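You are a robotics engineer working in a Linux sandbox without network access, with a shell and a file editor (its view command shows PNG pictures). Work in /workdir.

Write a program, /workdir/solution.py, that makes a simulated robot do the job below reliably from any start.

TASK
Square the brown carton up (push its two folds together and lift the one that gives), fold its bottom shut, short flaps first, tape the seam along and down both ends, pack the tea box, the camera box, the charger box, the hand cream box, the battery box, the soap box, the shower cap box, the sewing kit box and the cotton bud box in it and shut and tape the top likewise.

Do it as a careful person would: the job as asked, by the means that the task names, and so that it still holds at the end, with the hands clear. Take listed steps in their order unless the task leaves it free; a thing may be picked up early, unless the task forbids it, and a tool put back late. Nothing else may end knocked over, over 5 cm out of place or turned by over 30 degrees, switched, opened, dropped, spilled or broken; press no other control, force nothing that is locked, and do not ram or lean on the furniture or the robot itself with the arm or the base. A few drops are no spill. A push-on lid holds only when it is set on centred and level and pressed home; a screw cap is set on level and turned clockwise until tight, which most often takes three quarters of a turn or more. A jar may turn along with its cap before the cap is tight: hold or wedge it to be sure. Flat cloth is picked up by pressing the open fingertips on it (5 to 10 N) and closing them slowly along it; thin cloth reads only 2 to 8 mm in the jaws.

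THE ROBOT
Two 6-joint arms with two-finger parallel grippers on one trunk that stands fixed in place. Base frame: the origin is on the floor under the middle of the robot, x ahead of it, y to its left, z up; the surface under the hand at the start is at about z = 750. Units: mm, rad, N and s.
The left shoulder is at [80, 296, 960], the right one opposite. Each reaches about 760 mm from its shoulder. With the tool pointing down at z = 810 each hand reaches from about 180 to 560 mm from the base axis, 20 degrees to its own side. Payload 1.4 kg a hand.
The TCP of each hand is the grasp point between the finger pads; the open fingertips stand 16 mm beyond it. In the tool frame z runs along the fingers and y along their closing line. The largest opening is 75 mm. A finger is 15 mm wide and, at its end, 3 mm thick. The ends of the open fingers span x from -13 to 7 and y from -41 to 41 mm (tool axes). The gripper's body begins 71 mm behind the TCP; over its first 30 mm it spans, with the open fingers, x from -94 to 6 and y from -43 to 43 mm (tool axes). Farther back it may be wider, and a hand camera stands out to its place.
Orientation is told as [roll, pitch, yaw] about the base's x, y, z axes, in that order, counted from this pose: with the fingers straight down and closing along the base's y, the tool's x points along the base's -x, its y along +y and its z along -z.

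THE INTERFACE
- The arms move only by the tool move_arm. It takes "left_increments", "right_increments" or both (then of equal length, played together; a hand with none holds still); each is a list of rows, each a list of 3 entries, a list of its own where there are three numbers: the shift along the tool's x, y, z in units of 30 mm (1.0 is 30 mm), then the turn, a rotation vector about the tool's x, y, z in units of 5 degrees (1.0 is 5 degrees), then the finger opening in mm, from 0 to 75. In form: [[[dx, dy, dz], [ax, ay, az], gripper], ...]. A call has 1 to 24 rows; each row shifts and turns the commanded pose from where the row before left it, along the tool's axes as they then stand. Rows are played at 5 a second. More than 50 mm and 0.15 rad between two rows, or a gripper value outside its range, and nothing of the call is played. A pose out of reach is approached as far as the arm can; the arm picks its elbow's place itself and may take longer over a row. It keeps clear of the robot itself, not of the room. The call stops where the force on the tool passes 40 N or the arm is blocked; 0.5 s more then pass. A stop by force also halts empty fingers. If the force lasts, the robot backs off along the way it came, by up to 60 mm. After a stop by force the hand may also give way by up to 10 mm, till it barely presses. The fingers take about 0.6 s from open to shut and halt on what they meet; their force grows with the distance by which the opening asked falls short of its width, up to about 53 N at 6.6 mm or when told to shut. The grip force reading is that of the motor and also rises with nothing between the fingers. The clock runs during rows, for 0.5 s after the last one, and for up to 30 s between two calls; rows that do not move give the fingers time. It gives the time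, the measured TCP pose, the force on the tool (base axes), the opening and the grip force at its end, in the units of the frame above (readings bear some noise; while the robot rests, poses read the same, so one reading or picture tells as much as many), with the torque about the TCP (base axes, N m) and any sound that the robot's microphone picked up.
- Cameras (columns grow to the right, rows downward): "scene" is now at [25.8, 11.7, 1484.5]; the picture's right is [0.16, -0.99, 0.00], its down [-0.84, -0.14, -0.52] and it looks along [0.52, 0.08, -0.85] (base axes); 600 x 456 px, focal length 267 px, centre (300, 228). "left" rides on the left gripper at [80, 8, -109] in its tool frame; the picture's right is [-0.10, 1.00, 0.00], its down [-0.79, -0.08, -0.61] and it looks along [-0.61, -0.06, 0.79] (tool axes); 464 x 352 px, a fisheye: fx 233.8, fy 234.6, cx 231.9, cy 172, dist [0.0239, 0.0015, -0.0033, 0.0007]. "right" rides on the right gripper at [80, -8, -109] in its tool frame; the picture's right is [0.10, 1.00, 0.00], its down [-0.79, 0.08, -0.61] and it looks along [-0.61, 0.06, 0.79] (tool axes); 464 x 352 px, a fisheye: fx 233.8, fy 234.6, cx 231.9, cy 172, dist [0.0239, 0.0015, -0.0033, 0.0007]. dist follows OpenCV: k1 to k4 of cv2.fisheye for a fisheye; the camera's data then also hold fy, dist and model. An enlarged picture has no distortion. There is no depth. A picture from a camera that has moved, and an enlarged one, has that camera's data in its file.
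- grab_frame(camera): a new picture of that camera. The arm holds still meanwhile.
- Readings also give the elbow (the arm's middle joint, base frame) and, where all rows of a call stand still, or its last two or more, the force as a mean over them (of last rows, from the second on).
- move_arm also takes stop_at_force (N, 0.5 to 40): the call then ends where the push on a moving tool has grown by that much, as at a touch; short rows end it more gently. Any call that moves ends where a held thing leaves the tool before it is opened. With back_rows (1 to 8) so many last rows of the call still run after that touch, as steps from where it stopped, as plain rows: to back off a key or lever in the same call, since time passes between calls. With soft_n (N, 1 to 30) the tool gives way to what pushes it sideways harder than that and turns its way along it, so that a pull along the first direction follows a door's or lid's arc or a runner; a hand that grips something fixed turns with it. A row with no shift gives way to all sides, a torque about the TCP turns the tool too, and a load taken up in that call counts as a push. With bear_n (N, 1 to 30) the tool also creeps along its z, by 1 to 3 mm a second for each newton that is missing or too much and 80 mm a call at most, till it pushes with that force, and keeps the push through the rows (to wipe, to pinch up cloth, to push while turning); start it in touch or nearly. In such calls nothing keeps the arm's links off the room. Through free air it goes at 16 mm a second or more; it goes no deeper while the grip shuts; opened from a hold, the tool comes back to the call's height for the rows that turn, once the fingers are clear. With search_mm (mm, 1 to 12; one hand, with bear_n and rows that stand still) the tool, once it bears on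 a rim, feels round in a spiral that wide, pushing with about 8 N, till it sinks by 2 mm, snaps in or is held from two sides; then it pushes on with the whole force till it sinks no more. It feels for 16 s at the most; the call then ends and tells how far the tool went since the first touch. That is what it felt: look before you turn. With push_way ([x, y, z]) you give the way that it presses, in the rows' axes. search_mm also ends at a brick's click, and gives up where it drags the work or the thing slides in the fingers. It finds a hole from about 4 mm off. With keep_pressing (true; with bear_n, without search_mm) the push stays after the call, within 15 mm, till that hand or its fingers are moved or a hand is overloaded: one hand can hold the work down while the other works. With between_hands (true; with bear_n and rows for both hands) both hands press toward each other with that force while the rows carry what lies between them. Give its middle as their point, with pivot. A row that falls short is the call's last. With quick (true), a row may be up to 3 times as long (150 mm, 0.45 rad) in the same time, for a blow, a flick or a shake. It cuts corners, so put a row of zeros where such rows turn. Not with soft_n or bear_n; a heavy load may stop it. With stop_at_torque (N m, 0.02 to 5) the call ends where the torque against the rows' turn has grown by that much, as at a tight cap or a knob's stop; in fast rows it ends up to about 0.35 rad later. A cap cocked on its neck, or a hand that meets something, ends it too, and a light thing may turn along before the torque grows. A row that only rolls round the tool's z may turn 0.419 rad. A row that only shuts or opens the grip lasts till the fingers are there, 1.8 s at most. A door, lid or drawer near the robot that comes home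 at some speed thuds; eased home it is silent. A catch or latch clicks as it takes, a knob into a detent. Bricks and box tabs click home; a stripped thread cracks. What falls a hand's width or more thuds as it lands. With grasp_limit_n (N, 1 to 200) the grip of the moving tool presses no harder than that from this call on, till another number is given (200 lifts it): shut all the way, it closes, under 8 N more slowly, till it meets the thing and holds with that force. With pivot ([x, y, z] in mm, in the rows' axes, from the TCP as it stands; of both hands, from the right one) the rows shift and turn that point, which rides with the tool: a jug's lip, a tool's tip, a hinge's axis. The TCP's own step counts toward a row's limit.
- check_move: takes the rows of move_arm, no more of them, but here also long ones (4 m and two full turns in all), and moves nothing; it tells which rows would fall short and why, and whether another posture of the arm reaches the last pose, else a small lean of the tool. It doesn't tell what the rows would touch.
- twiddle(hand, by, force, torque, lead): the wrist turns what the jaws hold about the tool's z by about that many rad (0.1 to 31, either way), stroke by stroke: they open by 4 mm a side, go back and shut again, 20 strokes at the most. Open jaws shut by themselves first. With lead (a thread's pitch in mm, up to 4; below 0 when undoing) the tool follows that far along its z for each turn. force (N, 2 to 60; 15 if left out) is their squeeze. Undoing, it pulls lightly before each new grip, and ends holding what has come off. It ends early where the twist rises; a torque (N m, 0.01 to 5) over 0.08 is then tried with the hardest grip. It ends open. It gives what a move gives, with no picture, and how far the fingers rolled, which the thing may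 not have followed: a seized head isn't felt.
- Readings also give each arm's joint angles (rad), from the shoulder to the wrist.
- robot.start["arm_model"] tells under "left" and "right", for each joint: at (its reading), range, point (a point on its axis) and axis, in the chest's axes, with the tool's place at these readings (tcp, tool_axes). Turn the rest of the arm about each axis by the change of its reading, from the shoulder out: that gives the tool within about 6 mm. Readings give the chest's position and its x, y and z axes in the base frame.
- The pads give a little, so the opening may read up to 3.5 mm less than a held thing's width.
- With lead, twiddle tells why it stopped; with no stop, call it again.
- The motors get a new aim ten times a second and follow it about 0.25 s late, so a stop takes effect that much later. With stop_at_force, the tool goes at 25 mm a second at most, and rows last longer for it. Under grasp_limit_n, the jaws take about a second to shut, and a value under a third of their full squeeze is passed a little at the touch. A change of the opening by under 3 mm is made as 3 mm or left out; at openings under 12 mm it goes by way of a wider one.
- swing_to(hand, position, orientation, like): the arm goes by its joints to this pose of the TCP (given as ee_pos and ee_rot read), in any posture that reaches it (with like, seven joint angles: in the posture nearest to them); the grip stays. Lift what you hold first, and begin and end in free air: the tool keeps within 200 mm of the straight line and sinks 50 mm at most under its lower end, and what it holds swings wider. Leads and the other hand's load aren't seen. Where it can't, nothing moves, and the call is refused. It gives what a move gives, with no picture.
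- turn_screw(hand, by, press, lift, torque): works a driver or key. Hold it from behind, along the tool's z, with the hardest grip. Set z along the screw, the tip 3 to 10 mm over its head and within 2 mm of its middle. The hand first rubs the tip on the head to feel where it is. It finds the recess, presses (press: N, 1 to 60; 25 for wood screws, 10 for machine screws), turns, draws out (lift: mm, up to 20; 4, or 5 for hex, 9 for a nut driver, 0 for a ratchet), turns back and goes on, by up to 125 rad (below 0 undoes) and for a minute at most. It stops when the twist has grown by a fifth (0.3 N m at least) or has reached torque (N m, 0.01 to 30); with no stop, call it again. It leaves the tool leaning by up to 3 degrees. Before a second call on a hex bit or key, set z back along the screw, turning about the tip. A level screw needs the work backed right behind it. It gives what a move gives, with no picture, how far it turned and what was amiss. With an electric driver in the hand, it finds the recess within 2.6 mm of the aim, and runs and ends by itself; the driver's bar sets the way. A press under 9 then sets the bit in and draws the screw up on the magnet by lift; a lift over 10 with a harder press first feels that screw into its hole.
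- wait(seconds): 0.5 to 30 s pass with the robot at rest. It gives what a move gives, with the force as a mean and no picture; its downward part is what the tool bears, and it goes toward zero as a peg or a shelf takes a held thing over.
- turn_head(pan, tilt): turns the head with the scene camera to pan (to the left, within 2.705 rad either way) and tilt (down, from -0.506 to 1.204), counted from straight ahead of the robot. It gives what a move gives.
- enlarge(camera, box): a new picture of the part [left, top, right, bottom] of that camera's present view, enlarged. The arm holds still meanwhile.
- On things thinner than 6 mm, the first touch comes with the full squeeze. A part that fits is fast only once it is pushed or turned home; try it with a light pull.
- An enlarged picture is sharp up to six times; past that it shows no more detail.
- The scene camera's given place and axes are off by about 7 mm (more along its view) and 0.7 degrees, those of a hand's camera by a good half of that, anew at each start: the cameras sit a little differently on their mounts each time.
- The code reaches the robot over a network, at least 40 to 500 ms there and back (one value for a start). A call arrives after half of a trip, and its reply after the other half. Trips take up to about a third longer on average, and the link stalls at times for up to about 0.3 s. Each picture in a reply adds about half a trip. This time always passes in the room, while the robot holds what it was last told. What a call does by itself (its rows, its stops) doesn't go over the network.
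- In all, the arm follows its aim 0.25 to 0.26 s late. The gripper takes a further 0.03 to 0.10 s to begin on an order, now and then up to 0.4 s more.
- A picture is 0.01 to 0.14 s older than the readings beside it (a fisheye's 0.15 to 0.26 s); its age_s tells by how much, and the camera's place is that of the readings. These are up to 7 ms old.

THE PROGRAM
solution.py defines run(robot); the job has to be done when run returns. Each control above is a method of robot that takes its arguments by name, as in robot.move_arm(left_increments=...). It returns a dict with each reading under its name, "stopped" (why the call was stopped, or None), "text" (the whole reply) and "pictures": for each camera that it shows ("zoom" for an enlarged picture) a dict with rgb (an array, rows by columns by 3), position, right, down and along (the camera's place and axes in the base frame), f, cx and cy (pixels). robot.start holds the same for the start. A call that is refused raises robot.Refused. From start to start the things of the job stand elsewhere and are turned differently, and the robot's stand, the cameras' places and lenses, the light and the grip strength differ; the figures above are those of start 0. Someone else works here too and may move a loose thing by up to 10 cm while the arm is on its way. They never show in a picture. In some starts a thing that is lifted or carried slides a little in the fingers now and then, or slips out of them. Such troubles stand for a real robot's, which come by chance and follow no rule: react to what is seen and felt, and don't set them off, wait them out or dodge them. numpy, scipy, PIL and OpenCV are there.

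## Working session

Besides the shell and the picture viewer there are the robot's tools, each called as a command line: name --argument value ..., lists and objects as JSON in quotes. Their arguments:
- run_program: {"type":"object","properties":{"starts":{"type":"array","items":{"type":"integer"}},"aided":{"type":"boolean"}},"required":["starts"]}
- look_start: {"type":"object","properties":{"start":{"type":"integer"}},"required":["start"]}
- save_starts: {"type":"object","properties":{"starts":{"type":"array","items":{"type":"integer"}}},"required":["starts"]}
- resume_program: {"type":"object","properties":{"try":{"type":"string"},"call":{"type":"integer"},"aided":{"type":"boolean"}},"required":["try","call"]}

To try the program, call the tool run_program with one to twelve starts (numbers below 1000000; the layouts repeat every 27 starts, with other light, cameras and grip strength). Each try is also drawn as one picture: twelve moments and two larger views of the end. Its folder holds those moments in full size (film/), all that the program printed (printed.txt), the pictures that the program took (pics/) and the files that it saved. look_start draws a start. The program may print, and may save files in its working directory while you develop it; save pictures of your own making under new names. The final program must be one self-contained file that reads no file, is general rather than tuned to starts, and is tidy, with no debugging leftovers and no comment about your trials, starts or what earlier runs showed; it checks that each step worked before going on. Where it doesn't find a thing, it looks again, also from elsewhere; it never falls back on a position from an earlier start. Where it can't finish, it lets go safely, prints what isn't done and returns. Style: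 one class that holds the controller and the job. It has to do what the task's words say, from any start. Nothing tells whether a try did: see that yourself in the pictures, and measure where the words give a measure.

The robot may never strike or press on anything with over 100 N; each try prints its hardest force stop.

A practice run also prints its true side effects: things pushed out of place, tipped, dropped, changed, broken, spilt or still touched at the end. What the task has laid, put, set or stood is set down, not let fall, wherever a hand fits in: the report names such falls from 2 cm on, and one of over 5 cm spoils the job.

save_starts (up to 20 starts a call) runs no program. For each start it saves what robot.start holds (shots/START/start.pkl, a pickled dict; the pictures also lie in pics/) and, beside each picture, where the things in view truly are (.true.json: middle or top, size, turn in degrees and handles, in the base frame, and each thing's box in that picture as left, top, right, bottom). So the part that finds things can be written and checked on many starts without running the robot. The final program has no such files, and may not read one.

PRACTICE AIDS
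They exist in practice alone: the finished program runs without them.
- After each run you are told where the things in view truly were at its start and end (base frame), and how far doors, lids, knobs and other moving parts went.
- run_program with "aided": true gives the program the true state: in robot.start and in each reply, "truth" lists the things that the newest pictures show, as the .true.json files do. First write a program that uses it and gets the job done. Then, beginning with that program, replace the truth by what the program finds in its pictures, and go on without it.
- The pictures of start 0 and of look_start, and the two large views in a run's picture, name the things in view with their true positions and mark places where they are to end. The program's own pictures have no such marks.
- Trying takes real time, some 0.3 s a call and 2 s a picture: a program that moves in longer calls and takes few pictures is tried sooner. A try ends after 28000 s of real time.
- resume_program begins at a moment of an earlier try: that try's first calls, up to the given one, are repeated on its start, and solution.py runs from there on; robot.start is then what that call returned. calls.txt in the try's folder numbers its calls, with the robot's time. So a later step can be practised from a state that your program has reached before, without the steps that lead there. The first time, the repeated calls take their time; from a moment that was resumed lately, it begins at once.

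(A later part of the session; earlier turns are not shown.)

```bash
cd /workdir; cat src/c_look.py
```

```text
    # ---------------------------------------------------------------- looking

    def view_of(self, camera, picture):
        """The picture with its camera's corrected pose, and the robot marked as hiding things."""
        view, mount = make_view(picture), self.mount[camera]
        if camera == 'scene':
            view = view._replace(position=view.position + view.axes @ mount[:3], axes=view.axes @ spin(mount[3:]))
        else:
            (read_p, read_R), (p, R) = self.read_pose(camera), self.pose(camera)
            view = view._replace(position=p + R @ (read_R.T @ (view.position - read_p) + mount[:3]),
                                 axes=R @ spin(mount[3:]) @ read_R.T @ view.axes)
        for hand in HANDS:
            p, R = self.pose(hand)
            finger, other, body, camera_part = hand_parts(self.opening(hand))
            for part in finger, other, grid((-97, 0), (-75, 75), (-62, -90)):
                hide(view, p + part @ R.T)
            if hand != camera:
                ball = unit(grid(*[(-1, -0.4, 0.4, 1)] * 3)) * 55
                wrist, elbow = p - R @ vec(44, 0, 200), vec(*self.reading[hand + '_elbow'])
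                for part in (p + body @ R.T, p + np.r_[camera_part, [(0, 0, -120)]] @ R.T,
                             np.r_[wrist + ball, elbow + ball], np.r_[elbow + ball, arm_base(hand) + ball]):
                    hide(view, part)
        return view

    def look(self, camera):
        return self.view_of(camera, self.call('grab_frame', camera=camera)['pictures'][camera])

    def zoom(self, centre, radius):
        """The head camera's enlarged view of a place."""
        whole = 2 * self.head.middle + 1
        half = whole / whole[0] * min(self.head.focal[0] * radius / norm(centre - self.head.position) * 1.35, whole[0] / 2)
        middle = np.clip(project(self.head, centre), half, whole - half)
        reply = self.call('enlarge', camera='scene', box=[int(edge) for edge in (*(middle - half), *(middle + half))])
        return self.view_of('scene', reply['pictures']['zoom'])

    def find_boxes(self, names):
        """Finds boxes in the head camera's enlarged views: where they were, lying anywhere, or tipped over."""
        def weigh(name, box, score):
            best[name] = max(best[name], (box, score), key=lambda match: match[1])

        best = dict.fromkeys(names, (None, 0))
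        for attempt in range(3):
            views = [self.zoom(vec(*place, TABLE), 270 + 50 * attempt) for place in ((480, 270), (560, -110))]
            for view, name in product(views, names):
                if name in self.boxes:
                    box, score = fit_box(view, self.boxes[name], (5, 5, 0, 5))
                    weigh(name, box, 1.25 * score * likeness(view, name, box, self.table_tint))
            for view, name, side in product(views, names, range(3 if attempt else 1)):
                if best[name][1] < 1.4:
                    box, score = find_box(view, name, np.roll(BOXES[name], side) / 2, self.table, self.table_tint)
                    weigh(name, box, score * (0.85 if side else 1))
            missing = [name for name in names if best[name][1] < 0.9]
            if not missing:
                return {name: best[name][0] for name in names}
            self.park(aside=(60, -60, 0)[attempt])
        raise RuntimeError('cannot find the ' + ', '.join(missing) + ' box')

    def see_carton(self, lying, guess, spread):
        """Finds the carton near the guess (x, y, yaw, shear, four folds) and sets the frame by it. lying may be unknown."""
        x, spread = np.insert(vec(*guess), 2, TABLE), np.insert(vec(*spread), 2, 0) + 0.01
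        stances = [(each, self.upright) for each in (True, False) if lying in (each, None)]
        shifts = np.pad(np.r_[[ZERO], 45 * heading(np.arange(0, 360, 90))], ((0, 0), (0, 6)))
        for attempt in range(3):
            view = self.zoom(carton_panels(x[None], stances[-1]).mean((0, 1, 2)), 200 + 2 * spread[0])
            brown = brownness(view, self.table_tint)
            fit = fit_carton(view, brown, stances[0], x, spread)
            if lying is None or fit.quality < 0.74:
                fit = max((fit_carton(view, brown, stance, x + shift, spread) for stance in stances for shift in shifts),
                          key=lambda each: each.explained)
            self.report_carton(x, fit)
            if fit.quality > 0.66 - 0.04 * attempt and norm(fit.x[:2] - x[:2]) < 60:
                break
            x[:2], spread[[0, 1, 3]], spread[5:] = fit.x[:2], (45, 45, 15), 2 * spread[5:]
        else:
            raise RuntimeError('cannot make out the carton')
        self.lying, self.centre, self.shear, self.folds = fit.stance[0], fit.x[:3], fit.x[4], fit.x[5:]
        shift = -85 * cos(self.shear) * heading(fit.x[3] - 90) if self.lying else (98.6 if self.upright else 182.6) * Z
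        self.set_frame(self.centre + shift, fit.x[3])

    def see_standing(self, folds, doubt, moved=12, lying=False):
        """Finds the squared carton again; folds and their doubt are those of the left, right, front and back flaps."""
        self.see_carton(lying, (*self.origin[:2], self.yaw, 90, *folds),
                        (moved, moved, moved / 2.5, 0 if self.upright else moved / 2.4, *np.broadcast_to(doubt, 4)))

    def see_flat(self, centre, spread):
        self.see_carton(True, (*centre[:2], 0, 2, 0, 0, 0, 0), (spread, spread, 18, 0, 0, 0, 0, 0))
        self.flat = self.fixtures['flat'] = Block(self.at(85, 0, 0), self.yaw, vec(136, 205, 12))

    def take_stock(self):
        """Finds the boxes and the carton, and calibrates the arms and cameras on the boxes."""
        self.rise()
        self.call('turn_head', pan=0, tilt=1.0)
        self.head = self.look('scene')
        self.table, self.table_tint = find_table(self.head)
        self.boxes = self.find_boxes(list(BOXES))
        self.see_flat(vec(450, -170), 80)
        ahead, left = heading(self.table.yaw), heading(self.table.yaw + 90)
        middle = self.table.centre + (self.origin @ left) * left
        self.fixtures['leaflet'] = Block(middle + 275 * ahead, self.table.yaw, vec(50, 220, 300))
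        self.fixtures['wall'] = Block(middle + 630 * left, self.table.yaw, vec(600, 50, 600))
        self.calibrate({hand: self.survey(hand) for hand in HANDS})
        self.see_flat(self.flat.centre, 15)
        self.lane = np.clip(self.origin[1] - 30, -130, -75)

    # ---------------------------------------------------------------- calibration

    def vantage(self, hand, pitch, roll):
        """The pose with that wrist from which the hand's camera sees most of the boxes near by."""
        p = grid(np.arange(340, 620, 30), SIDE[hand] * np.arange(-30, 330, 30), (915,))
        out = heading(bearing((p - arm_base(hand)).T))
        R = tool_axes(out * cos(pitch) - Z * sin(pitch), -out) @ turn(Z, roll * SIDE[hand])
        local = (np.array([box.centre for box in self.boxes.values()]) - p[:, None]) @ R - vec(80, 0, -109)
        tilt, aside = np.degrees(np.arctan2(-local[..., 0], local[..., 2])), np.abs(unit(local)[..., 1])
        worth = (tilt > 2) * (tilt < 45) * (aside < 0.65) * np.where(tilt > 28, 0.4, 1) * 300 / np.maximum(norm(local), 260)
        best = np.argmax(worth.sum(1) - 0.1 * self.awkwardness(hand, '', p, R, 75)[0])
        return way(p[best], R[best], 75)

    def sightings(self, view):
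        """Where the boxes in a hand camera's view are, as the camera's present pose has it."""
        def outline(box):
            return box.centre + EDGES[:, ::3].reshape(-1, 3) * box.half @ turn(Z, -box.yaw)

        def open_to_view(name, box):
            rays = outline(box) + np.linspace(0, 0.5, 12)[:, None, None] * (view.position - outline(box))
            free = np.min([gap(other, rays).min(0) for key, other in self.boxes.items() if key != name], 0) > 0
            return (free * sample(view.clear, project(view, outline(box)))).mean()

        def score(x, reach):
            Q = spin(x[:, :3])
            return sum(box_score(view, box.half, view.position + x[:, 3:] + Q @ (box.centre - view.position),
                                 Q @ turn(Z, box.yaw), reach) for box in near.values())

        near = {name: box for name, box in self.boxes.items()
                if norm(box.centre - view.position) < 480 and open_to_view(name, box) > 0.5}
        if len(near) < 2:
            return {}
        x = climb(score, np.zeros(6), (2.5, 2.5, 2.5, 8, 8, 6), 20, 240)[0]
        Q = spin(x[:3])
        given, view = view, view._replace(position=view.position - Q.T @ x[3:], axes=Q.T @ view.axes)
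        fits = {name: fit_box(view, box, (3, 3, 3, 3)) for name, box in near.items() if open_to_view(name, box) > 0.8}
        return {name: given.position + Q @ (box.centre - view.position) for name, (box, score) in fits.items() if score > 1}

    def survey(self, hand):
        """What the hand's camera sees of the boxes and of its own fingertips, in the tool frame."""
        seen, views = [], []
        for pitch, roll in (80, 0), (72, -85), (52, 0), (66, 70):
            self.swing(**{hand: self.vantage(hand, pitch, roll)})
            view, (p, R) = self.look(hand), self.pose(hand)
            views.append(view.sharp[..., 2])
            seen += [(self.joints(hand), name, RANGE * (point - view.position) @ R) for name, point in self.sightings(view).items()]
        guesses = project(view, p + FINGERTIPS @ R.T)
        pixels = np.array([fingertip_pixel(np.max(views, 0), guess) for guess in guesses])
        tips = sight(view, pixels) @ view.axes.T @ R if abs(np.diff((pixels - guesses)[:, 1])) < 6 else np.zeros((2, 3))
        self.park(hand)
        return seen, tips, (view.position - p) @ R

    def calibrate(self, surveys):
        """Finds the errors of the joints' readings and of the three cameras' mounts."""
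        def boxes(error):
            eye, rays = self.head.position + self.head.axes @ error[:3], centres - self.head.position
            rays = rays @ self.head.axes @ spin(error[3:]).T @ self.head.axes.T
            return dict(zip(self.boxes, eye + rays * (centres[:, 2:] - eye[2]) / rays[:, 2:]))

        def residuals(x):
            places, parts = boxes(x[:6]), []
            for hand, error in zip(HANDS, x[6:].reshape(2, 12)):
                seen, tips, eye = surveys[hand]
                joints, names, rays = map(np.array, zip(*seen))
                p, R = forward(hand, joints + np.radians(error[:6]))
                eye, rays = eye + error[6:9], rays @ spin(error[9:]).T
                miss = np.einsum('nji,nj->ni', R, [places[name] for name in names] - p) - eye - rays
                miss -= 0.75 * unit(rays) * (miss * unit(rays)).sum(1, keepdims=True)
                parts += [miss * 90 / norm(rays)[:, None], 2 * np.cross(FINGERTIPS - eye, tips @ spin(error[9:]).T)]
            return np.concatenate(parts)

        centres = np.array([box.centre for box in self.boxes.values()])
        x = refine(residuals, vec(4, 4, 9, *[0.4] * 3, *[0.45, 0.6, 0.8, 1.3, 1.3, 1.6, 5, 3, 6, 0.3, 0.3, 0.3] * 2))
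        if np.median(norm(residuals(x))) > 2:
            raise RuntimeError('the cameras do not agree on where the boxes are')
        self.mount['scene'] = x[:6]
        self.boxes = {name: self.boxes[name]._replace(centre=centre) for name, centre in boxes(x[:6]).items()}
        for hand, error in zip(HANDS, x[6:].reshape(2, 12)):
            self.offset[hand], self.mount[hand] = np.radians(error[:6]), error[6:]
            self.want[hand] = way(*self.pose(hand), self.want[hand][2])
```

```bash
cd /workdir; sed -n 1,270p src/d_job.py
```

```text
    # ---------------------------------------------------------------- the carton's frame

    def set_frame(self, origin, yaw):
        """u runs to the right along the carton, v away from the robot."""
        self.origin, self.yaw, self.u, self.v = origin, yaw, heading(yaw - 90), heading(yaw)

    def at(self, a, b, z):
        return self.origin + a * self.u + b * self.v + z * Z

    def both(self, make, *stages):
        """Paths for the two hands from make(hand, *stage)."""
        return {hand: [make(hand, *stage) for stage in stages] for hand in HANDS}

    def park(self, *hands, aside=0):
        """Takes hands up and aside, out of the head camera's view of the work."""
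        self.swing(**{hand: tip_way(vec(315 - aside / 2, (340 + aside) * SIDE[hand], self.headroom),
                                    tool_axes(heading(SIDE[hand] * 10) * 0.3 - Z, -X)) for hand in hands or HANDS})

    def rise(self, *hands, height=None):
        """Takes hands straight up, above the carton or to a given height, and parks them."""
        paths = {}
        for hand in hands or HANDS:
            p, R = self.want[hand][:2]
            paths[hand] = loose_way(hand, p + max((height or self.headroom) - (p + R @ TIP)[2], 0) * Z, R)
        self.swing(**paths)
        self.park(*hands)

    # ---------------------------------------------------------------- the tape gun

    def see_gun(self, side):
        """Finds the lying gun with the right hand's camera, from above it with the camera on its nose's side or not."""
        for attempt in range(5):
            if self.gun:
                grip, yaw = self.gun
                self.swing(right=loose_way(RIGHT, grip + 150 * Z + 45 * (side > 0) * heading(yaw),
                                           tool_axes(-Z, side * heading(yaw)), 75))
            else:
                self.park(RIGHT, aside=50 * attempt)
            grip, yaw, match = find_gun(self.look(RIGHT))
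            self.report_gun(grip, yaw, match)
            expected, self.gun = self.gun, (grip, yaw) if match > 0.3 else None
            if expected and self.gun and norm(grip - expected[0]) < 30 and abs(wrap(yaw - expected[1])) < 15:
                return
        raise RuntimeError('cannot find the tape gun')

    def grasp_gun(self, side, *places):
        """Grasps the lying gun by its handle, with the hand camera on its nose's side (1) or the other (-1)."""
        self.limit_grip(RIGHT, 200)
        for _ in range(3):
            self.see_gun(side)
            grip = self.gun[0]
            for lean in range(0, 40, 4):
                poses = [(p + 50 * Z, tool_axes(heading(yaw) * sin(lean) - Z * cos(lean), side * heading(yaw)))
                         for p, yaw in (self.gun, *places)]
                if side > 0 or min(inverse(RIGHT, *pose)[1] for pose in poses) > 0.05:
                    break
            self.move(right=way(*poses[0], 60))
            self.settle(RIGHT)
            self.move(15, right=[way(grip), way(grip=0)])
            if self.holds_gun():
                self.load[RIGHT] = (5.0, side * vec(54, -15, 0))
                return
            self.move(right=[way(grip=75), way(grip + 50 * Z)])
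        raise RuntimeError('cannot grasp the tape gun')

    def holds_gun(self):
        return abs(self.opening(RIGHT) - 21.5) < 3.5

    def release_gun(self, grip, yaw):
        self.move(10, right=way(grip + 4 * Z))
        self.load[RIGHT], self.contact[RIGHT] = (0.0, ZERO), TIP
        self.move(10, right=[way(grip), way(), way(grip=60), way(grip + 50 * Z)])
        self.move(right=loose_way(RIGHT, grip + 130 * Z, self.want[RIGHT][1]))
        self.gun = grip, yaw

    def shift_gun(self, to_grip, to_yaw):
        """Lifts the lying gun a little and lays it down elsewhere."""
        for _ in range(3):
            self.grasp_gun(-1, (to_grip, to_yaw))
            self.gun_home = self.gun_home or self.gun
            to_R = turn(Z, to_yaw - self.gun[1]) @ self.want[RIGHT][1]
            self.move(15, right=[way(self.gun[0] + 22 * Z), way(to_grip + 22 * Z, to_R)])
            self.release_gun(to_grip, to_yaw)
            self.see_gun(-1)
            if norm(self.gun[0] - to_grip) < 20 and abs(self.gun[1] - to_yaw) < 8:
                return self.park(RIGHT)
        raise RuntimeError('the tape gun does not stay in the hand')

    def set_gun_aside(self):
        """Lays the gun out of the carton's way, turned so that it can be taken the other way round for taping."""
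        azimuth = np.degrees(np.arcsin((self.lane - 215) / 450))
        self.gun_rest = np.r_[(arm_base(RIGHT) + 450 * heading(azimuth))[:2], GUN_GRIP], azimuth + 70
        self.shift_gun(*self.gun_rest)

    # ---------------------------------------------------------------- squaring

    def drag(self, spots, origin, yaw):
        """Slides the carton to another place under two fingertips, the left and the right one's at spots."""
        paths = {}
        for hand, (a, b, z) in zip(HANDS, spots):
            track = [self.origin + share * (origin - self.origin) + z * Z
                     + turn(Z, self.yaw + share * (yaw - self.yaw)) @ vec(b, -a, 0) for share in (0, 0.33, 0.67, 1)]
            p, q = track[0], track[-1]
            R = within_reach(hand, [p + 60 * Z, q + 60 * Z], tool_axes(-Z, arm_base(hand) - p), (3, 1, 2), 0.12)
            pull = 3 * unit(q - p) - 6 * Z
            paths[hand] = [tip_way(p + 60 * Z, R, 0), tip_way(p + 10 * Z, R), tip_way(p, R, 0, -6 * Z),
                           *[tip_way(point, R, 0, pull) for point in track], tip_way(q, R, 0, -4 * Z),
                           tip_way(q, R), tip_way(q + 60 * Z, R)]
        self.swing(**{hand: path[0] for hand, path in paths.items()})
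        self.move(**{hand: path[1] for hand, path in paths.items()})
        self.move(12, pressing=True, **{hand: path[2:] for hand, path in paths.items()})

    def place_flat(self):
        """Slides the flat carton to where both hands reach its folds."""
        place = vec(495, self.lane, TABLE)
        for _ in range(4):
            self.see_flat(self.flat.centre, 30)
            if norm(self.origin - place) < 18 and abs(self.yaw) < 4:
                return
            self.drag([(-70, -20, 8), (220, -20, 8)], place, 0)
            self.flat = self.flat._replace(centre=place - 85 * Y)
            self.park()
        raise RuntimeError('the flat carton does not slide')

    def open_carton(self):
        for hand in HANDS:
            self.limit_grip(hand, 200)
        for _ in range(5):
            self.place_flat()
            self.square_up()
            self.park()
            self.see_carton(True, (*self.at(50, 0, 0)[:2], self.yaw, 50, 0, 0, 0, 0), (20, 30, 5, 30, 0, 0, 0, 0))
            if self.shear > 50:
                del self.fixtures['flat']
                return
        raise RuntimeError('the carton does not open')

    def at_fold(self, hand, a, z, force, lean):
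        """The edge of the upper fingertip at a fold of the flat carton."""
        inward, grip = self.u * SIDE[hand], 0 if hand == LEFT else 10
        R = tool_axes(inward * sin(lean) - Z * cos(lean) + 0.35 * self.v, -self.v)
        edge = TIP - Y * SIDE[hand] * (3 + grip / 2)
        return way(self.at(a, -10, z + (6 + grip) * sin(lean)) - R @ edge, R, grip, force)

    def square_up(self, left_lean=40, right_lean=37):
        """Pushes the folds together, lifts the right one and takes it well past upright."""
        u = self.u

        def left(a, z, force=ZERO, more=0):
            return self.at_fold(LEFT, a, z, force, left_lean + more)

        def right(a, z, force=ZERO, more=0):
            return self.at_fold(RIGHT, a, z, force, right_lean + more)

        def arc(angle, push):
            return right(120 + 170 * cos(angle), 170 * sin(angle) - 6, -push * (u * cos(angle) + Z * sin(angle)),
                         -angle / 10)

        self.swing(left=left(-140, 90), right=right(310, 90))
        self.move(left=left(-138, 25), right=right(308, 25))
        self.settle(*HANDS)
        self.move(8, pressing=True, left=left(-132, 0, -8 * Z), right=right(304, 0, -6 * Z))
        self.feel(RIGHT, Z)
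        self.move(8, pressing=True, right=[right(304, 0, -2 * Z), right(278, 0, -5 * u - 2 * Z)])
        self.origin = self.origin - 12 * u
        self.move(10, pressing=True, left=left(-120, 0, 11 * u - 8 * Z), right=right(290, 0, -14 * u - 2 * Z))
        stages = ((14, 17), (30, 14), (55, 8), (80, 6), (98, 6))
        self.move(10, pressing=True, right=[arc(*stage) for stage in stages],
                  left=[left(-120, 0, max(push * cos(angle) - 3, 0) * u - 8 * Z, angle / 10) for angle, push in stages])
        self.move(left=[left(-140, 70, more=10), left(-280, 170)])
        self.move(10, right=[arc(115, 7), arc(135, 7), arc(120, 3), arc(105, 3), arc(90, 3), right(210, 215, more=-9)])

    # ---------------------------------------------------------------- turning the carton

    def on_short_flap(self, hand, edge, yaw, tilt, pitch, grip=None, back=0, lift=0, shear=90):
        """A pinch on the near short flap of the carton tilted up about its far edge on the table."""
        ahead, u = heading(yaw), heading(yaw - 90)
        along, across = ahead * cos(tilt) - Z * sin(tilt), ahead * sin(tilt) + Z * cos(tilt)
        flap = u * cos(shear) + across * sin(shear)
        fingers = along * cos(pitch) - flap * sin(pitch)
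        p = edge + (3 + lift) * Z - SIDE[hand] * 121 * u + 92 * flap - (self.length - (19 if pitch > 0 else 30)) * along - back * fingers
        return way(p, tool_axes(fingers, -flap), grip)

    def check_pinch(self, *hands):
        for hand in hands:
            if not 0.8 < self.opening(hand) < 5.5:
                raise RuntimeError(f'the {hand} hand does not hold its flap')

    def stand_up(self, to_centre, to_yaw):
        """Takes the lying carton by its near short flaps and stands it on its far end."""
        self.length = 189 if self.upright else 270
        start, yaw, shear = self.at(0, self.length - 135, 0), self.yaw, self.shear
        end = to_centre - 86 * heading(to_yaw)
        half, pinch = vec(485, (start[1] + end[1]) / 2, TABLE), self.on_short_flap
        self.swing(left=pinch(LEFT, start + 120 * Z, yaw, 0, 40, 75, 45, 0, shear))
        self.move(left=pinch(LEFT, start, yaw, 0, 20, 75, 46, 0, shear))
        self.settle(LEFT, tolerance=4)
        self.move(left=[pinch(LEFT, start, yaw, 0, 15, 75, 0, 0, shear), way(grip=0)])
        self.note_('pinched')
        self.check_pinch(LEFT)
        self.move(15, left=[pinch(LEFT, start, yaw, 10, 15, 0, 0, 0, 85), pinch(LEFT, (start + half) / 2, yaw, 30, 15),
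                            pinch(LEFT, half, 0, 50, 15)])
        self.note_('50')
        self.check_pinch(LEFT)
        self.swing(right=pinch(RIGHT, half, 0, 50, -35, 75, 100))
        self.move(right=[pinch(RIGHT, half, 0, 50, -35), way(grip=0)])
        self.check_pinch(RIGHT)
        self.move(left=[way(grip=24), pinch(LEFT, half, 0, 50, -35), way(grip=0)])
        self.note_('regrasped')
        self.check_pinch(*HANDS)
        stages = (half, 0, 53, 16), (0.6 * half + 0.4 * end, 0.33, 66, 22), (end + 15 * Y, 0.5, 84, 24), (end, 1, 93, 22), (end, 1, 90, -2)
        self.move(15, **self.both(pinch, *[(edge, share * to_yaw, tilt, -35, 0, 0, lift) for edge, share, tilt, lift in stages]))
        self.relax()
        self.set_frame(to_centre + (self.length - 87.5) * Z, to_yaw)

    def carry(self, centre, yaw):
        """Lifts the standing carton by its pinched short flaps and sets it down at another place."""
        Q, to = turn(Z, yaw - self.yaw), np.r_[centre[:2], self.origin[2]]
        paths = {}
        for hand, (p, R, _, _) in self.want.items():
            q = to + Q @ (p - self.origin)
            paths[hand] = [way(p + 12 * Z), way(q + 12 * Z, Q @ R), way(q)]
        self.move(12, **paths)
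        self.set_frame(to, yaw)

    def erect(self, centre, yaw):
        """Gets the squared carton to stand at a place, its short flaps upright between the fingers of both hands."""
        self.headroom = 1025 if self.upright else 1065
        if self.lying:
            self.stand_up(*((centre, yaw) if self.upright else (centre - (12, 12, 0), yaw - 3)))
        else:
            self.pinch_short_flaps()
            self.carry(centre, yaw)
        for attempt in range(4):
            self.check_pinch(*HANDS)
            self.see_standing((0, 0, 0, 0), 5, 20)
            if norm((self.origin - centre)[:2]) < 14 + 5 * attempt and abs(self.yaw - yaw) < 2.5 + attempt:
                return
            self.carry(centre, yaw)
        raise RuntimeError('the carton does not come to its place')

    def bent(self, hand, end, *folds):
        """The path that folds the upright short flap at one end, pinched by a hand, inward by these angles."""
        p, R = self.want[hand][:2]
        hinge = np.r_[p[:2], self.origin[2]]
        turns = [turn(heading(self.yaw - 90 + self.shear), fold * SIDE[end]) for fold in folds]
        return [way(hinge + Q @ (p - hinge), Q @ R) for Q in turns]

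    def on_end_flap(self, end, fold, grip=None, back=0):
        """A pinch from above on the standing carton's short flap at one end."""
        along = heading(self.yaw - 90 + self.shear)
        Q = turn(along, fold * SIDE[end])
        R = Q @ tool_axes(along * sin(35) - Z * cos(35), -along)
        return way(self.at(-121 * SIDE[end], 6, 0) + Q @ ((65 + back) * Z) - back / 2 * along, R, grip)

    def splay(self):
        """Bends the short flaps, both still pinched, outward and out of the packing hand's way."""
        self.move(15, **{hand: self.bent(hand, hand, -25, -50, -80, -40) for hand in HANDS})
        self.note_('splayed')
        self.move(**{hand: [way(grip=34), self.withdrawn(hand, 70)] for hand in HANDS})
        self.rise()
        self.see_standing((-36, -36, 0, 0), (8, 8, 3, 3))

    def pinch_short_flaps(self):
        """Pinches both short flaps and takes them upright; a splayed left one is bent back so that it stays so."""
        folds, pinch = dict(zip(HANDS, self.folds)), self.on_end_flap
        self.swing(**{hand: [loose_way(hand, *pinch(hand, folds[hand] * 0.4, 55, 95)[:3]), pinch(hand, folds[hand], 55, 60)]
                      for hand in HANDS})
        self.settle(*HANDS)
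```

```bash
cd /workdir; sed -n 271,520p src/d_job.py
```

```text
        self.move(**{hand: [pinch(hand, folds[hand]), way(grip=0)] for hand in HANDS})
        self.check_pinch(*HANDS)
        self.move(15, left=[pinch(LEFT, share * folds[LEFT]) for share in (0.5, 0, -0.67, 0)],
                  right=[pinch(RIGHT, share * folds[RIGHT]) for share in (1, 1, 0.5, 0)])

    # ---------------------------------------------------------------- folding

    def crease(self, end):
        self.move(15, right=self.bent(RIGHT, end, 15, 30, 52, 25))
        self.move(right=[way(grip=40), self.withdrawn(RIGHT, 75)])
        self.rise(RIGHT)

    def crease_short_flaps(self):
        """Bends both short flaps inward, so that they stay leaning. Both hands pinch them at first."""
        self.move(left=[way(grip=40), self.withdrawn(LEFT, 70)])
        self.rise(LEFT)
        self.crease(RIGHT)
        self.see_standing((0, 22, 0, 0), (8, 10, 3, 3))
        fold = self.folds[0]
        p, R = self.on_end_flap(LEFT, fold, back=60)[:2]
        self.swing(right=[loose_way(RIGHT, p + height * Z, R, 60) for height in (35, 0)])
        self.settle(RIGHT)
        self.move(right=[self.on_end_flap(LEFT, fold), way(grip=0), self.on_end_flap(LEFT, 0)])
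        self.check_pinch(RIGHT)
        self.crease(LEFT)
        self.see_standing((22, 22, 0, 0), (10, 10, 3, 3))

    def fingertip(self, hand, a, b, z, lean, grip=None, force=ZERO):
        """A fingertip over the carton, the hand leaning out over its own end."""
        inward = self.u * SIDE[hand]
        if hand == LEFT:
            return tip_way(self.at(a, b, z), tool_axes(inward * sin(lean) - Z * cos(lean), -Z), grip, force)
        R = tool_axes(inward * sin(lean) - Z * cos(lean) + 0.45 * self.v, 0.7 * self.u - self.v)
        return tip_way(self.at(a, b, z), within_reach(hand, self.at(a, b, z), R), grip, force)

    def bar(self, a, z, lean=36):
        """The right hand with the slope of its fingers about level, to press the short flaps down."""
        R = tool_axes(-self.u * sin(lean) - Z * cos(lean), -self.u)
        R = within_reach(RIGHT, self.at(a, -10, z), R, (1, 3, 1.2), 0.04)
        return tip_way(self.at(a, -16 - R @ vec(-70, 0, -80) @ self.v, z), R, 0)

    def fold_short_flaps(self):
        self.swing(right=self.bar(10, 150, 45))
        self.move(right=self.bar(10, 100, 45))
        stages = ((-35, 15, 43), (-36, -6, 50)) if self.upright else ((-35, 0), (-38, -35))
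        self.move(15, right=[self.bar(*stage) for stage in ((-10, 50, 42), *stages)])
        self.note_('right')
        self.move(right=[self.bar(-35, 40), self.bar(-35, 125), self.bar(-120, 125)])
        self.move(15, right=[self.bar(*stage) for stage in ((-115, 85, 34), (-90, 55, 30), (-56, 25, 30), (-54, 3))])
        self.note_('left')
        self.settle(RIGHT)
        self.note_('left')

    def on_long_flap(self, side, fold, grip=None, back=0, up=0):
        """The left hand at the left end of the back (side 1) or front (-1) long flap."""
        flap, pitch = Z * cos(fold) - side * self.v * sin(fold), 6 + back / 7
        fingers = self.u * cos(pitch) - flap * sin(pitch)
        p = self.at(-102 + 84 * side * cos(self.shear) - back, 84 * side, 4 + up) + 60 * flap
        return way(p, tool_axes(fingers, -flap), grip)

    def swivel(self):
        """Draws the carton's left end in by its pinched flap, until the arms can pass each other in taping."""
        angle = np.clip((17.5 + self.origin @ vec(0.06, 0.082, 0) - self.yaw) / 1.24, 0, 24)
        pivot, Q = self.at(160, 0, 0), turn(Z, angle)
        forces = {LEFT: -2 * self.v, RIGHT: -5 * Z}
        self.move(8, **{hand: [way(force=forces[hand]), way(pivot + Q @ (p - pivot), Q @ R, force=forces[hand]), way(force=force)]
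                        for hand, (p, R, _, force) in self.want.items()})
        self.set_frame(pivot + Q @ (self.origin - pivot), self.yaw + angle)

    def fold_long_flaps(self):
        pinch, tip = self.on_long_flap, self.fingertip
        self.see_standing((85, 85, 0, 0), (6, 6, 3, 3))
        self.swing(left=pinch(1, 0, 60, 70, 25))
        self.settle(LEFT)
        self.move(left=[pinch(1, 0), way(grip=0)])
        self.check_pinch(LEFT)
        self.move(12, left=[pinch(1, fold) for fold in (15, 30, 40)])
        self.note_('back 43')
        self.swing(30, right=[self.bar(-45, 70), self.bar(0, 130)])
        self.move(12, left=[pinch(1, 60), pinch(1, 74)])
        self.note_('back 76')
        self.swing(right=tip(RIGHT, 85, 20, 120, 25, 0))
        self.move(15, right=[tip(RIGHT, 70, 20, 60, 25), tip(RIGHT, 70, 20, 26, 25)])
        self.move(15, left=pinch(1, 80), right=tip(RIGHT, 70, 20, 16, 25, 0, -3.5 * Z))
        self.note_('R on')
        self.move(left=[pinch(1, 80, 34, up=12), pinch(1, 80, back=55, up=12)])
        self.note_('released')
        self.move(12, right=tip(RIGHT, 70, 20, 7, 25, 0, -8 * Z))
        self.note_('back flat')
        self.move(left=pinch(-1, 0, 60, 55, 20))
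        self.see_standing((90, 90, 0, 90), (1, 1, 3, 3))
        self.move(left=[pinch(-1, 0, 60, 45), pinch(-1, 0), way(grip=0)])
        self.check_pinch(LEFT)
        self.move(12, left=[pinch(-1, fold) for fold in (15, 30, 45, 60, 76)])
        self.note_('front')
        self.swivel()
        self.note_('swivelled')
        self.move(left=[way(grip=14), pinch(-1, 50, 50), pinch(-1, 50, back=55, up=8)])
        self.swing(left=self.straddle(-25, 120, a=-130))
        self.see_standing((90, 90, 40, 90), (1, 1, 6, 3))
        self.move(left=self.straddle(-30, 75))
        self.move(12, left=[self.straddle(-57 + 60 * sin(fold), 4 + 60 * cos(fold), (self.v * cos(fold) - Z * sin(fold)) * push)
                            for fold, push in ((15, 0), (35, 0), (55, 1), (72, 2))] + [self.straddle(0, 7, -12 * Z)])
        self.move(right=[way(), self.shifted(RIGHT, 45 * Z), tip(RIGHT, 160, -40, 130, 25)])
        self.park(RIGHT)
        self.see_standing((90, 90, 90, 90), (1, 1, 5, 5))

    def straddle(self, b, z, force=ZERO, a=-75):
        """The left hand's open fingertips, one for each long flap."""
        R = tool_axes(self.u * sin(35) - Z * cos(35), -self.u)
        return tip_way(self.at(a, b, z), within_reach(LEFT, self.at(a, b, z), R, (2, 1, 2), 0.04), 52, force)

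    # ---------------------------------------------------------------- taping

    def take_gun(self):
        """Picks the lying gun up with the hand camera toward its nose."""
        self.grasp_gun(1)
        self.contact[RIGHT] = ROLLER
        grip, R = self.want[RIGHT][:2]
        self.move(15, right=[way(grip + 50 * Z), loose_way(RIGHT, grip + 200 * Z, R)])

    def roller(self, a, z, lean, push=(0, 0), skew=0):
        """The gun nose down with its roller over the seam; push is along u and z."""
        u = heading(self.yaw - 90 + skew)
        R = turn(u, -4) @ tool_axes(np.cross(Z, u), u * sin(lean) - Z * cos(lean))
        return way(self.at(a, 0, z) - R @ self.contact[RIGHT], R, 0, push[0] * self.u + push[1] * Z)

    def see_roller(self):
        """Holds the roller beside the carton's right end and finds where it sits in the hand."""
        for a in 165, 195, 145:
            self.move(right=self.roller(a, 35, 12))
            self.settle(RIGHT)
            p, R = self.pose(RIGHT)
            place, match = find_roller(self.zoom(p + R @ ROLLER, 110), p, R, self.table_tint)
            self.report_roller(place, match)
            if match > 0.55:
                self.contact[RIGHT] = place
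                return
        raise RuntimeError('cannot see the roller of the tape gun')

    def lays_tape(self, *path):
        """Rolls the gun along a path. Whether tape was heard to run off without parting."""
        self.sounds = []
        self.move(8, fragile=True, right=list(path))
        heard = ' '.join(self.sounds)
        return 'rip' in heard and 'snap' not in heard

    def anchor(self, z, force=ZERO, back=0):
        """The left fingertips on the far left corner of the shut carton, out of the gun's way."""
        R = tool_axes(heading(-100) * sin(66) - Z * cos(66), -Z) @ turn(Z, -55)
        return tip_way(self.at(-80, 64, z) - back * R[:, 2], R, 0, force)

    def start_tape(self):
        """Lays tape up the right end and onto the top, while the left hand holds the flaps down."""
        roller, end, top = self.roller, False, False
        self.swing(right=roller(240, 70, 12))
        for _ in range(3):
            self.see_roller()
            self.move(15, right=roller(158, -62, 12))
            self.settle(RIGHT)
            self.move(8, right=[roller(134, -62, 12), roller(134, -62, 12, (-4.5, 0))])
            self.feel(RIGHT, self.u, 25)
            self.troller()
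            end |= self.lays_tape(roller(134, -62, 12, (-4.5, 0)), roller(134, -6, 12, (-4.5, 0.5)))
            self.move(8, right=[roller(134, 14, 12), roller(130, 34, 12), roller(100, 32, 12), roller(102, 19, 12),
                                roller(102, 19, 12, (0, -7))])
            self.feel(RIGHT, Z, 25)
            top |= self.lays_tape(roller(102, 19, 12, (0, -7)), roller(35, 19, 12, (-0.5, -7)))
            self.troller()
            if end and top:
                return
            self.move(15, right=[roller(35, 19, 12), roller(60, 120, 12), roller(170, 120, 12)])
        raise RuntimeError('the tape does not take')

    def finish_tape(self):
        """Lays the tape on along the seam and down the left end, and tears it off."""
        roller, skew = self.roller, np.clip(45 - self.yaw, 0, 16)
        self.move(left=[self.straddle(0, 7), self.straddle(0, 50), self.straddle(30, 70, a=-200)])
        self.swing(left=self.anchor(50, back=40))
        self.move(left=self.anchor(25))
        self.move(12, left=[self.anchor(10), self.anchor(10, -17 * Z)])
        top = self.lays_tape(roller(-50, 19, 30, (-0.5, -7), skew / 2), roller(-112, 19, 54, (-0.5, -7), skew))
        self.note_('far edge')
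        self.troller()
        self.move(8, right=[roller(-120, 19, 55, skew=skew), roller(-148, 18, 58, skew=skew), roller(-148, -8, 58, skew=skew),
                            roller(-137, -8, 58, skew=skew), roller(-137, -8, 58, (4.5, 0), skew)])
        self.feel(RIGHT, self.u, 25)
        end = self.lays_tape(*[roller(-137, z, lean, (4.5, -0.5), skew) for z, lean in ((-8, 58), (-30, 58), (-58, 52))])
        self.note_('down')
        self.troller()
        self.move(8, right=[roller(-137, -56, 52, skew=skew), roller(-160, -50, 50, skew=skew)])
        self.move(left=[self.anchor(10), self.anchor(45, back=30)])
        self.park(LEFT)
        self.move(right=roller(-170, 75, 40, skew=skew))
        return top and end

    def put_gun(self):
        grip, yaw = self.gun_rest
        R = tool_axes(-Z, heading(yaw))
        self.swing(right=[self.roller(240, 80, 12), loose_way(RIGHT, grip + 200 * Z, R)])
        self.move(right=way(grip + 50 * Z, R))
        self.release_gun(grip, yaw)

    def hook(self, hand, centre, yaw, pitch, gap=0, squeeze=0):
        """The pad of the outer one of the open fingers on an end wall, the inner finger beside a long wall."""
        inward, slant = heading(yaw - 90) * SIDE[hand], heading(yaw) * cos(pitch) - Z * sin(pitch)
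        R = tool_axes(inward * sin(36) + slant * cos(36), np.cross(slant, heading(yaw - 90)))
        return way(centre - (124 + gap) * inward - R @ self.contact[hand], R, 75, squeeze * inward)

    def lay_down(self, to_centre, to_yaw):
        """Takes the carton between both hands and lays it on its back, its open end toward the robot."""
        start, yaw = self.at(0, -64, -45), self.yaw
        end = to_centre + 5 * heading(to_yaw) + 152 * Z
        self.contact = {hand: TIP + 37.5 * SIDE[hand] * Y for hand in HANDS}
        self.swing(**{hand: loose_way(hand, *self.hook(hand, start + 95 * Z, yaw, 45, 60)[:3]) for hand in HANDS})
        self.move(**self.both(self.hook, (start + 20 * Z - 15 * self.v, yaw, 35, 60), (start - 10 * self.v, yaw, 30, 25)))
        self.settle(*HANDS, tolerance=4)
        self.note_('near')
        self.move(8, **self.both(self.hook, (start, yaw, 30, 12), (start, yaw, 30), (start, yaw, 30, 0, 7)))
        self.note_('squeezed')
        for stage in ((start + 50 * Z + 20 * X, yaw, 32, 0, 7), ((start + end) / 2 + 84 * Z, to_yaw, 38, 0, 7),
                      (end + 70 * Z - 30 * X, to_yaw, 57, 0, 7), (end - 4 * Z, to_yaw, 57, 0, 7)):
            self.move(10, **self.both(self.hook, stage))
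            self.note_('turning')
        self.move(10, **self.both(self.hook, (end, to_yaw, 57), (end + 12 * Z, to_yaw, 60, 25), (end + 80 * Z, to_yaw, 60, 40)))
        self.contact = {hand: TIP for hand in HANDS}
        self.set_frame(to_centre, to_yaw)

    def turn_over(self):
        """Lays the carton, its bottom taped, on its back."""
        centre, yaw = TURNING_PLACE
        place = np.r_[centre[:2], self.origin[2]]
        for _ in range(4):
            self.park()
            self.see_standing((90, 90, 90, 90), 1, 25)
            if norm(self.origin - place) < 20 and abs(self.yaw - yaw) < 5:
                break
            self.drag([(-80, 0, 7), (80, 0, 7)], place, yaw)
            self.set_frame(place, yaw)
        self.lay_down(centre + vec(42, 4, 0), yaw + 4)
        self.upright = True
        self.rise()
        self.see_standing((0, 0, 0, 0), 3, 20, None)
```

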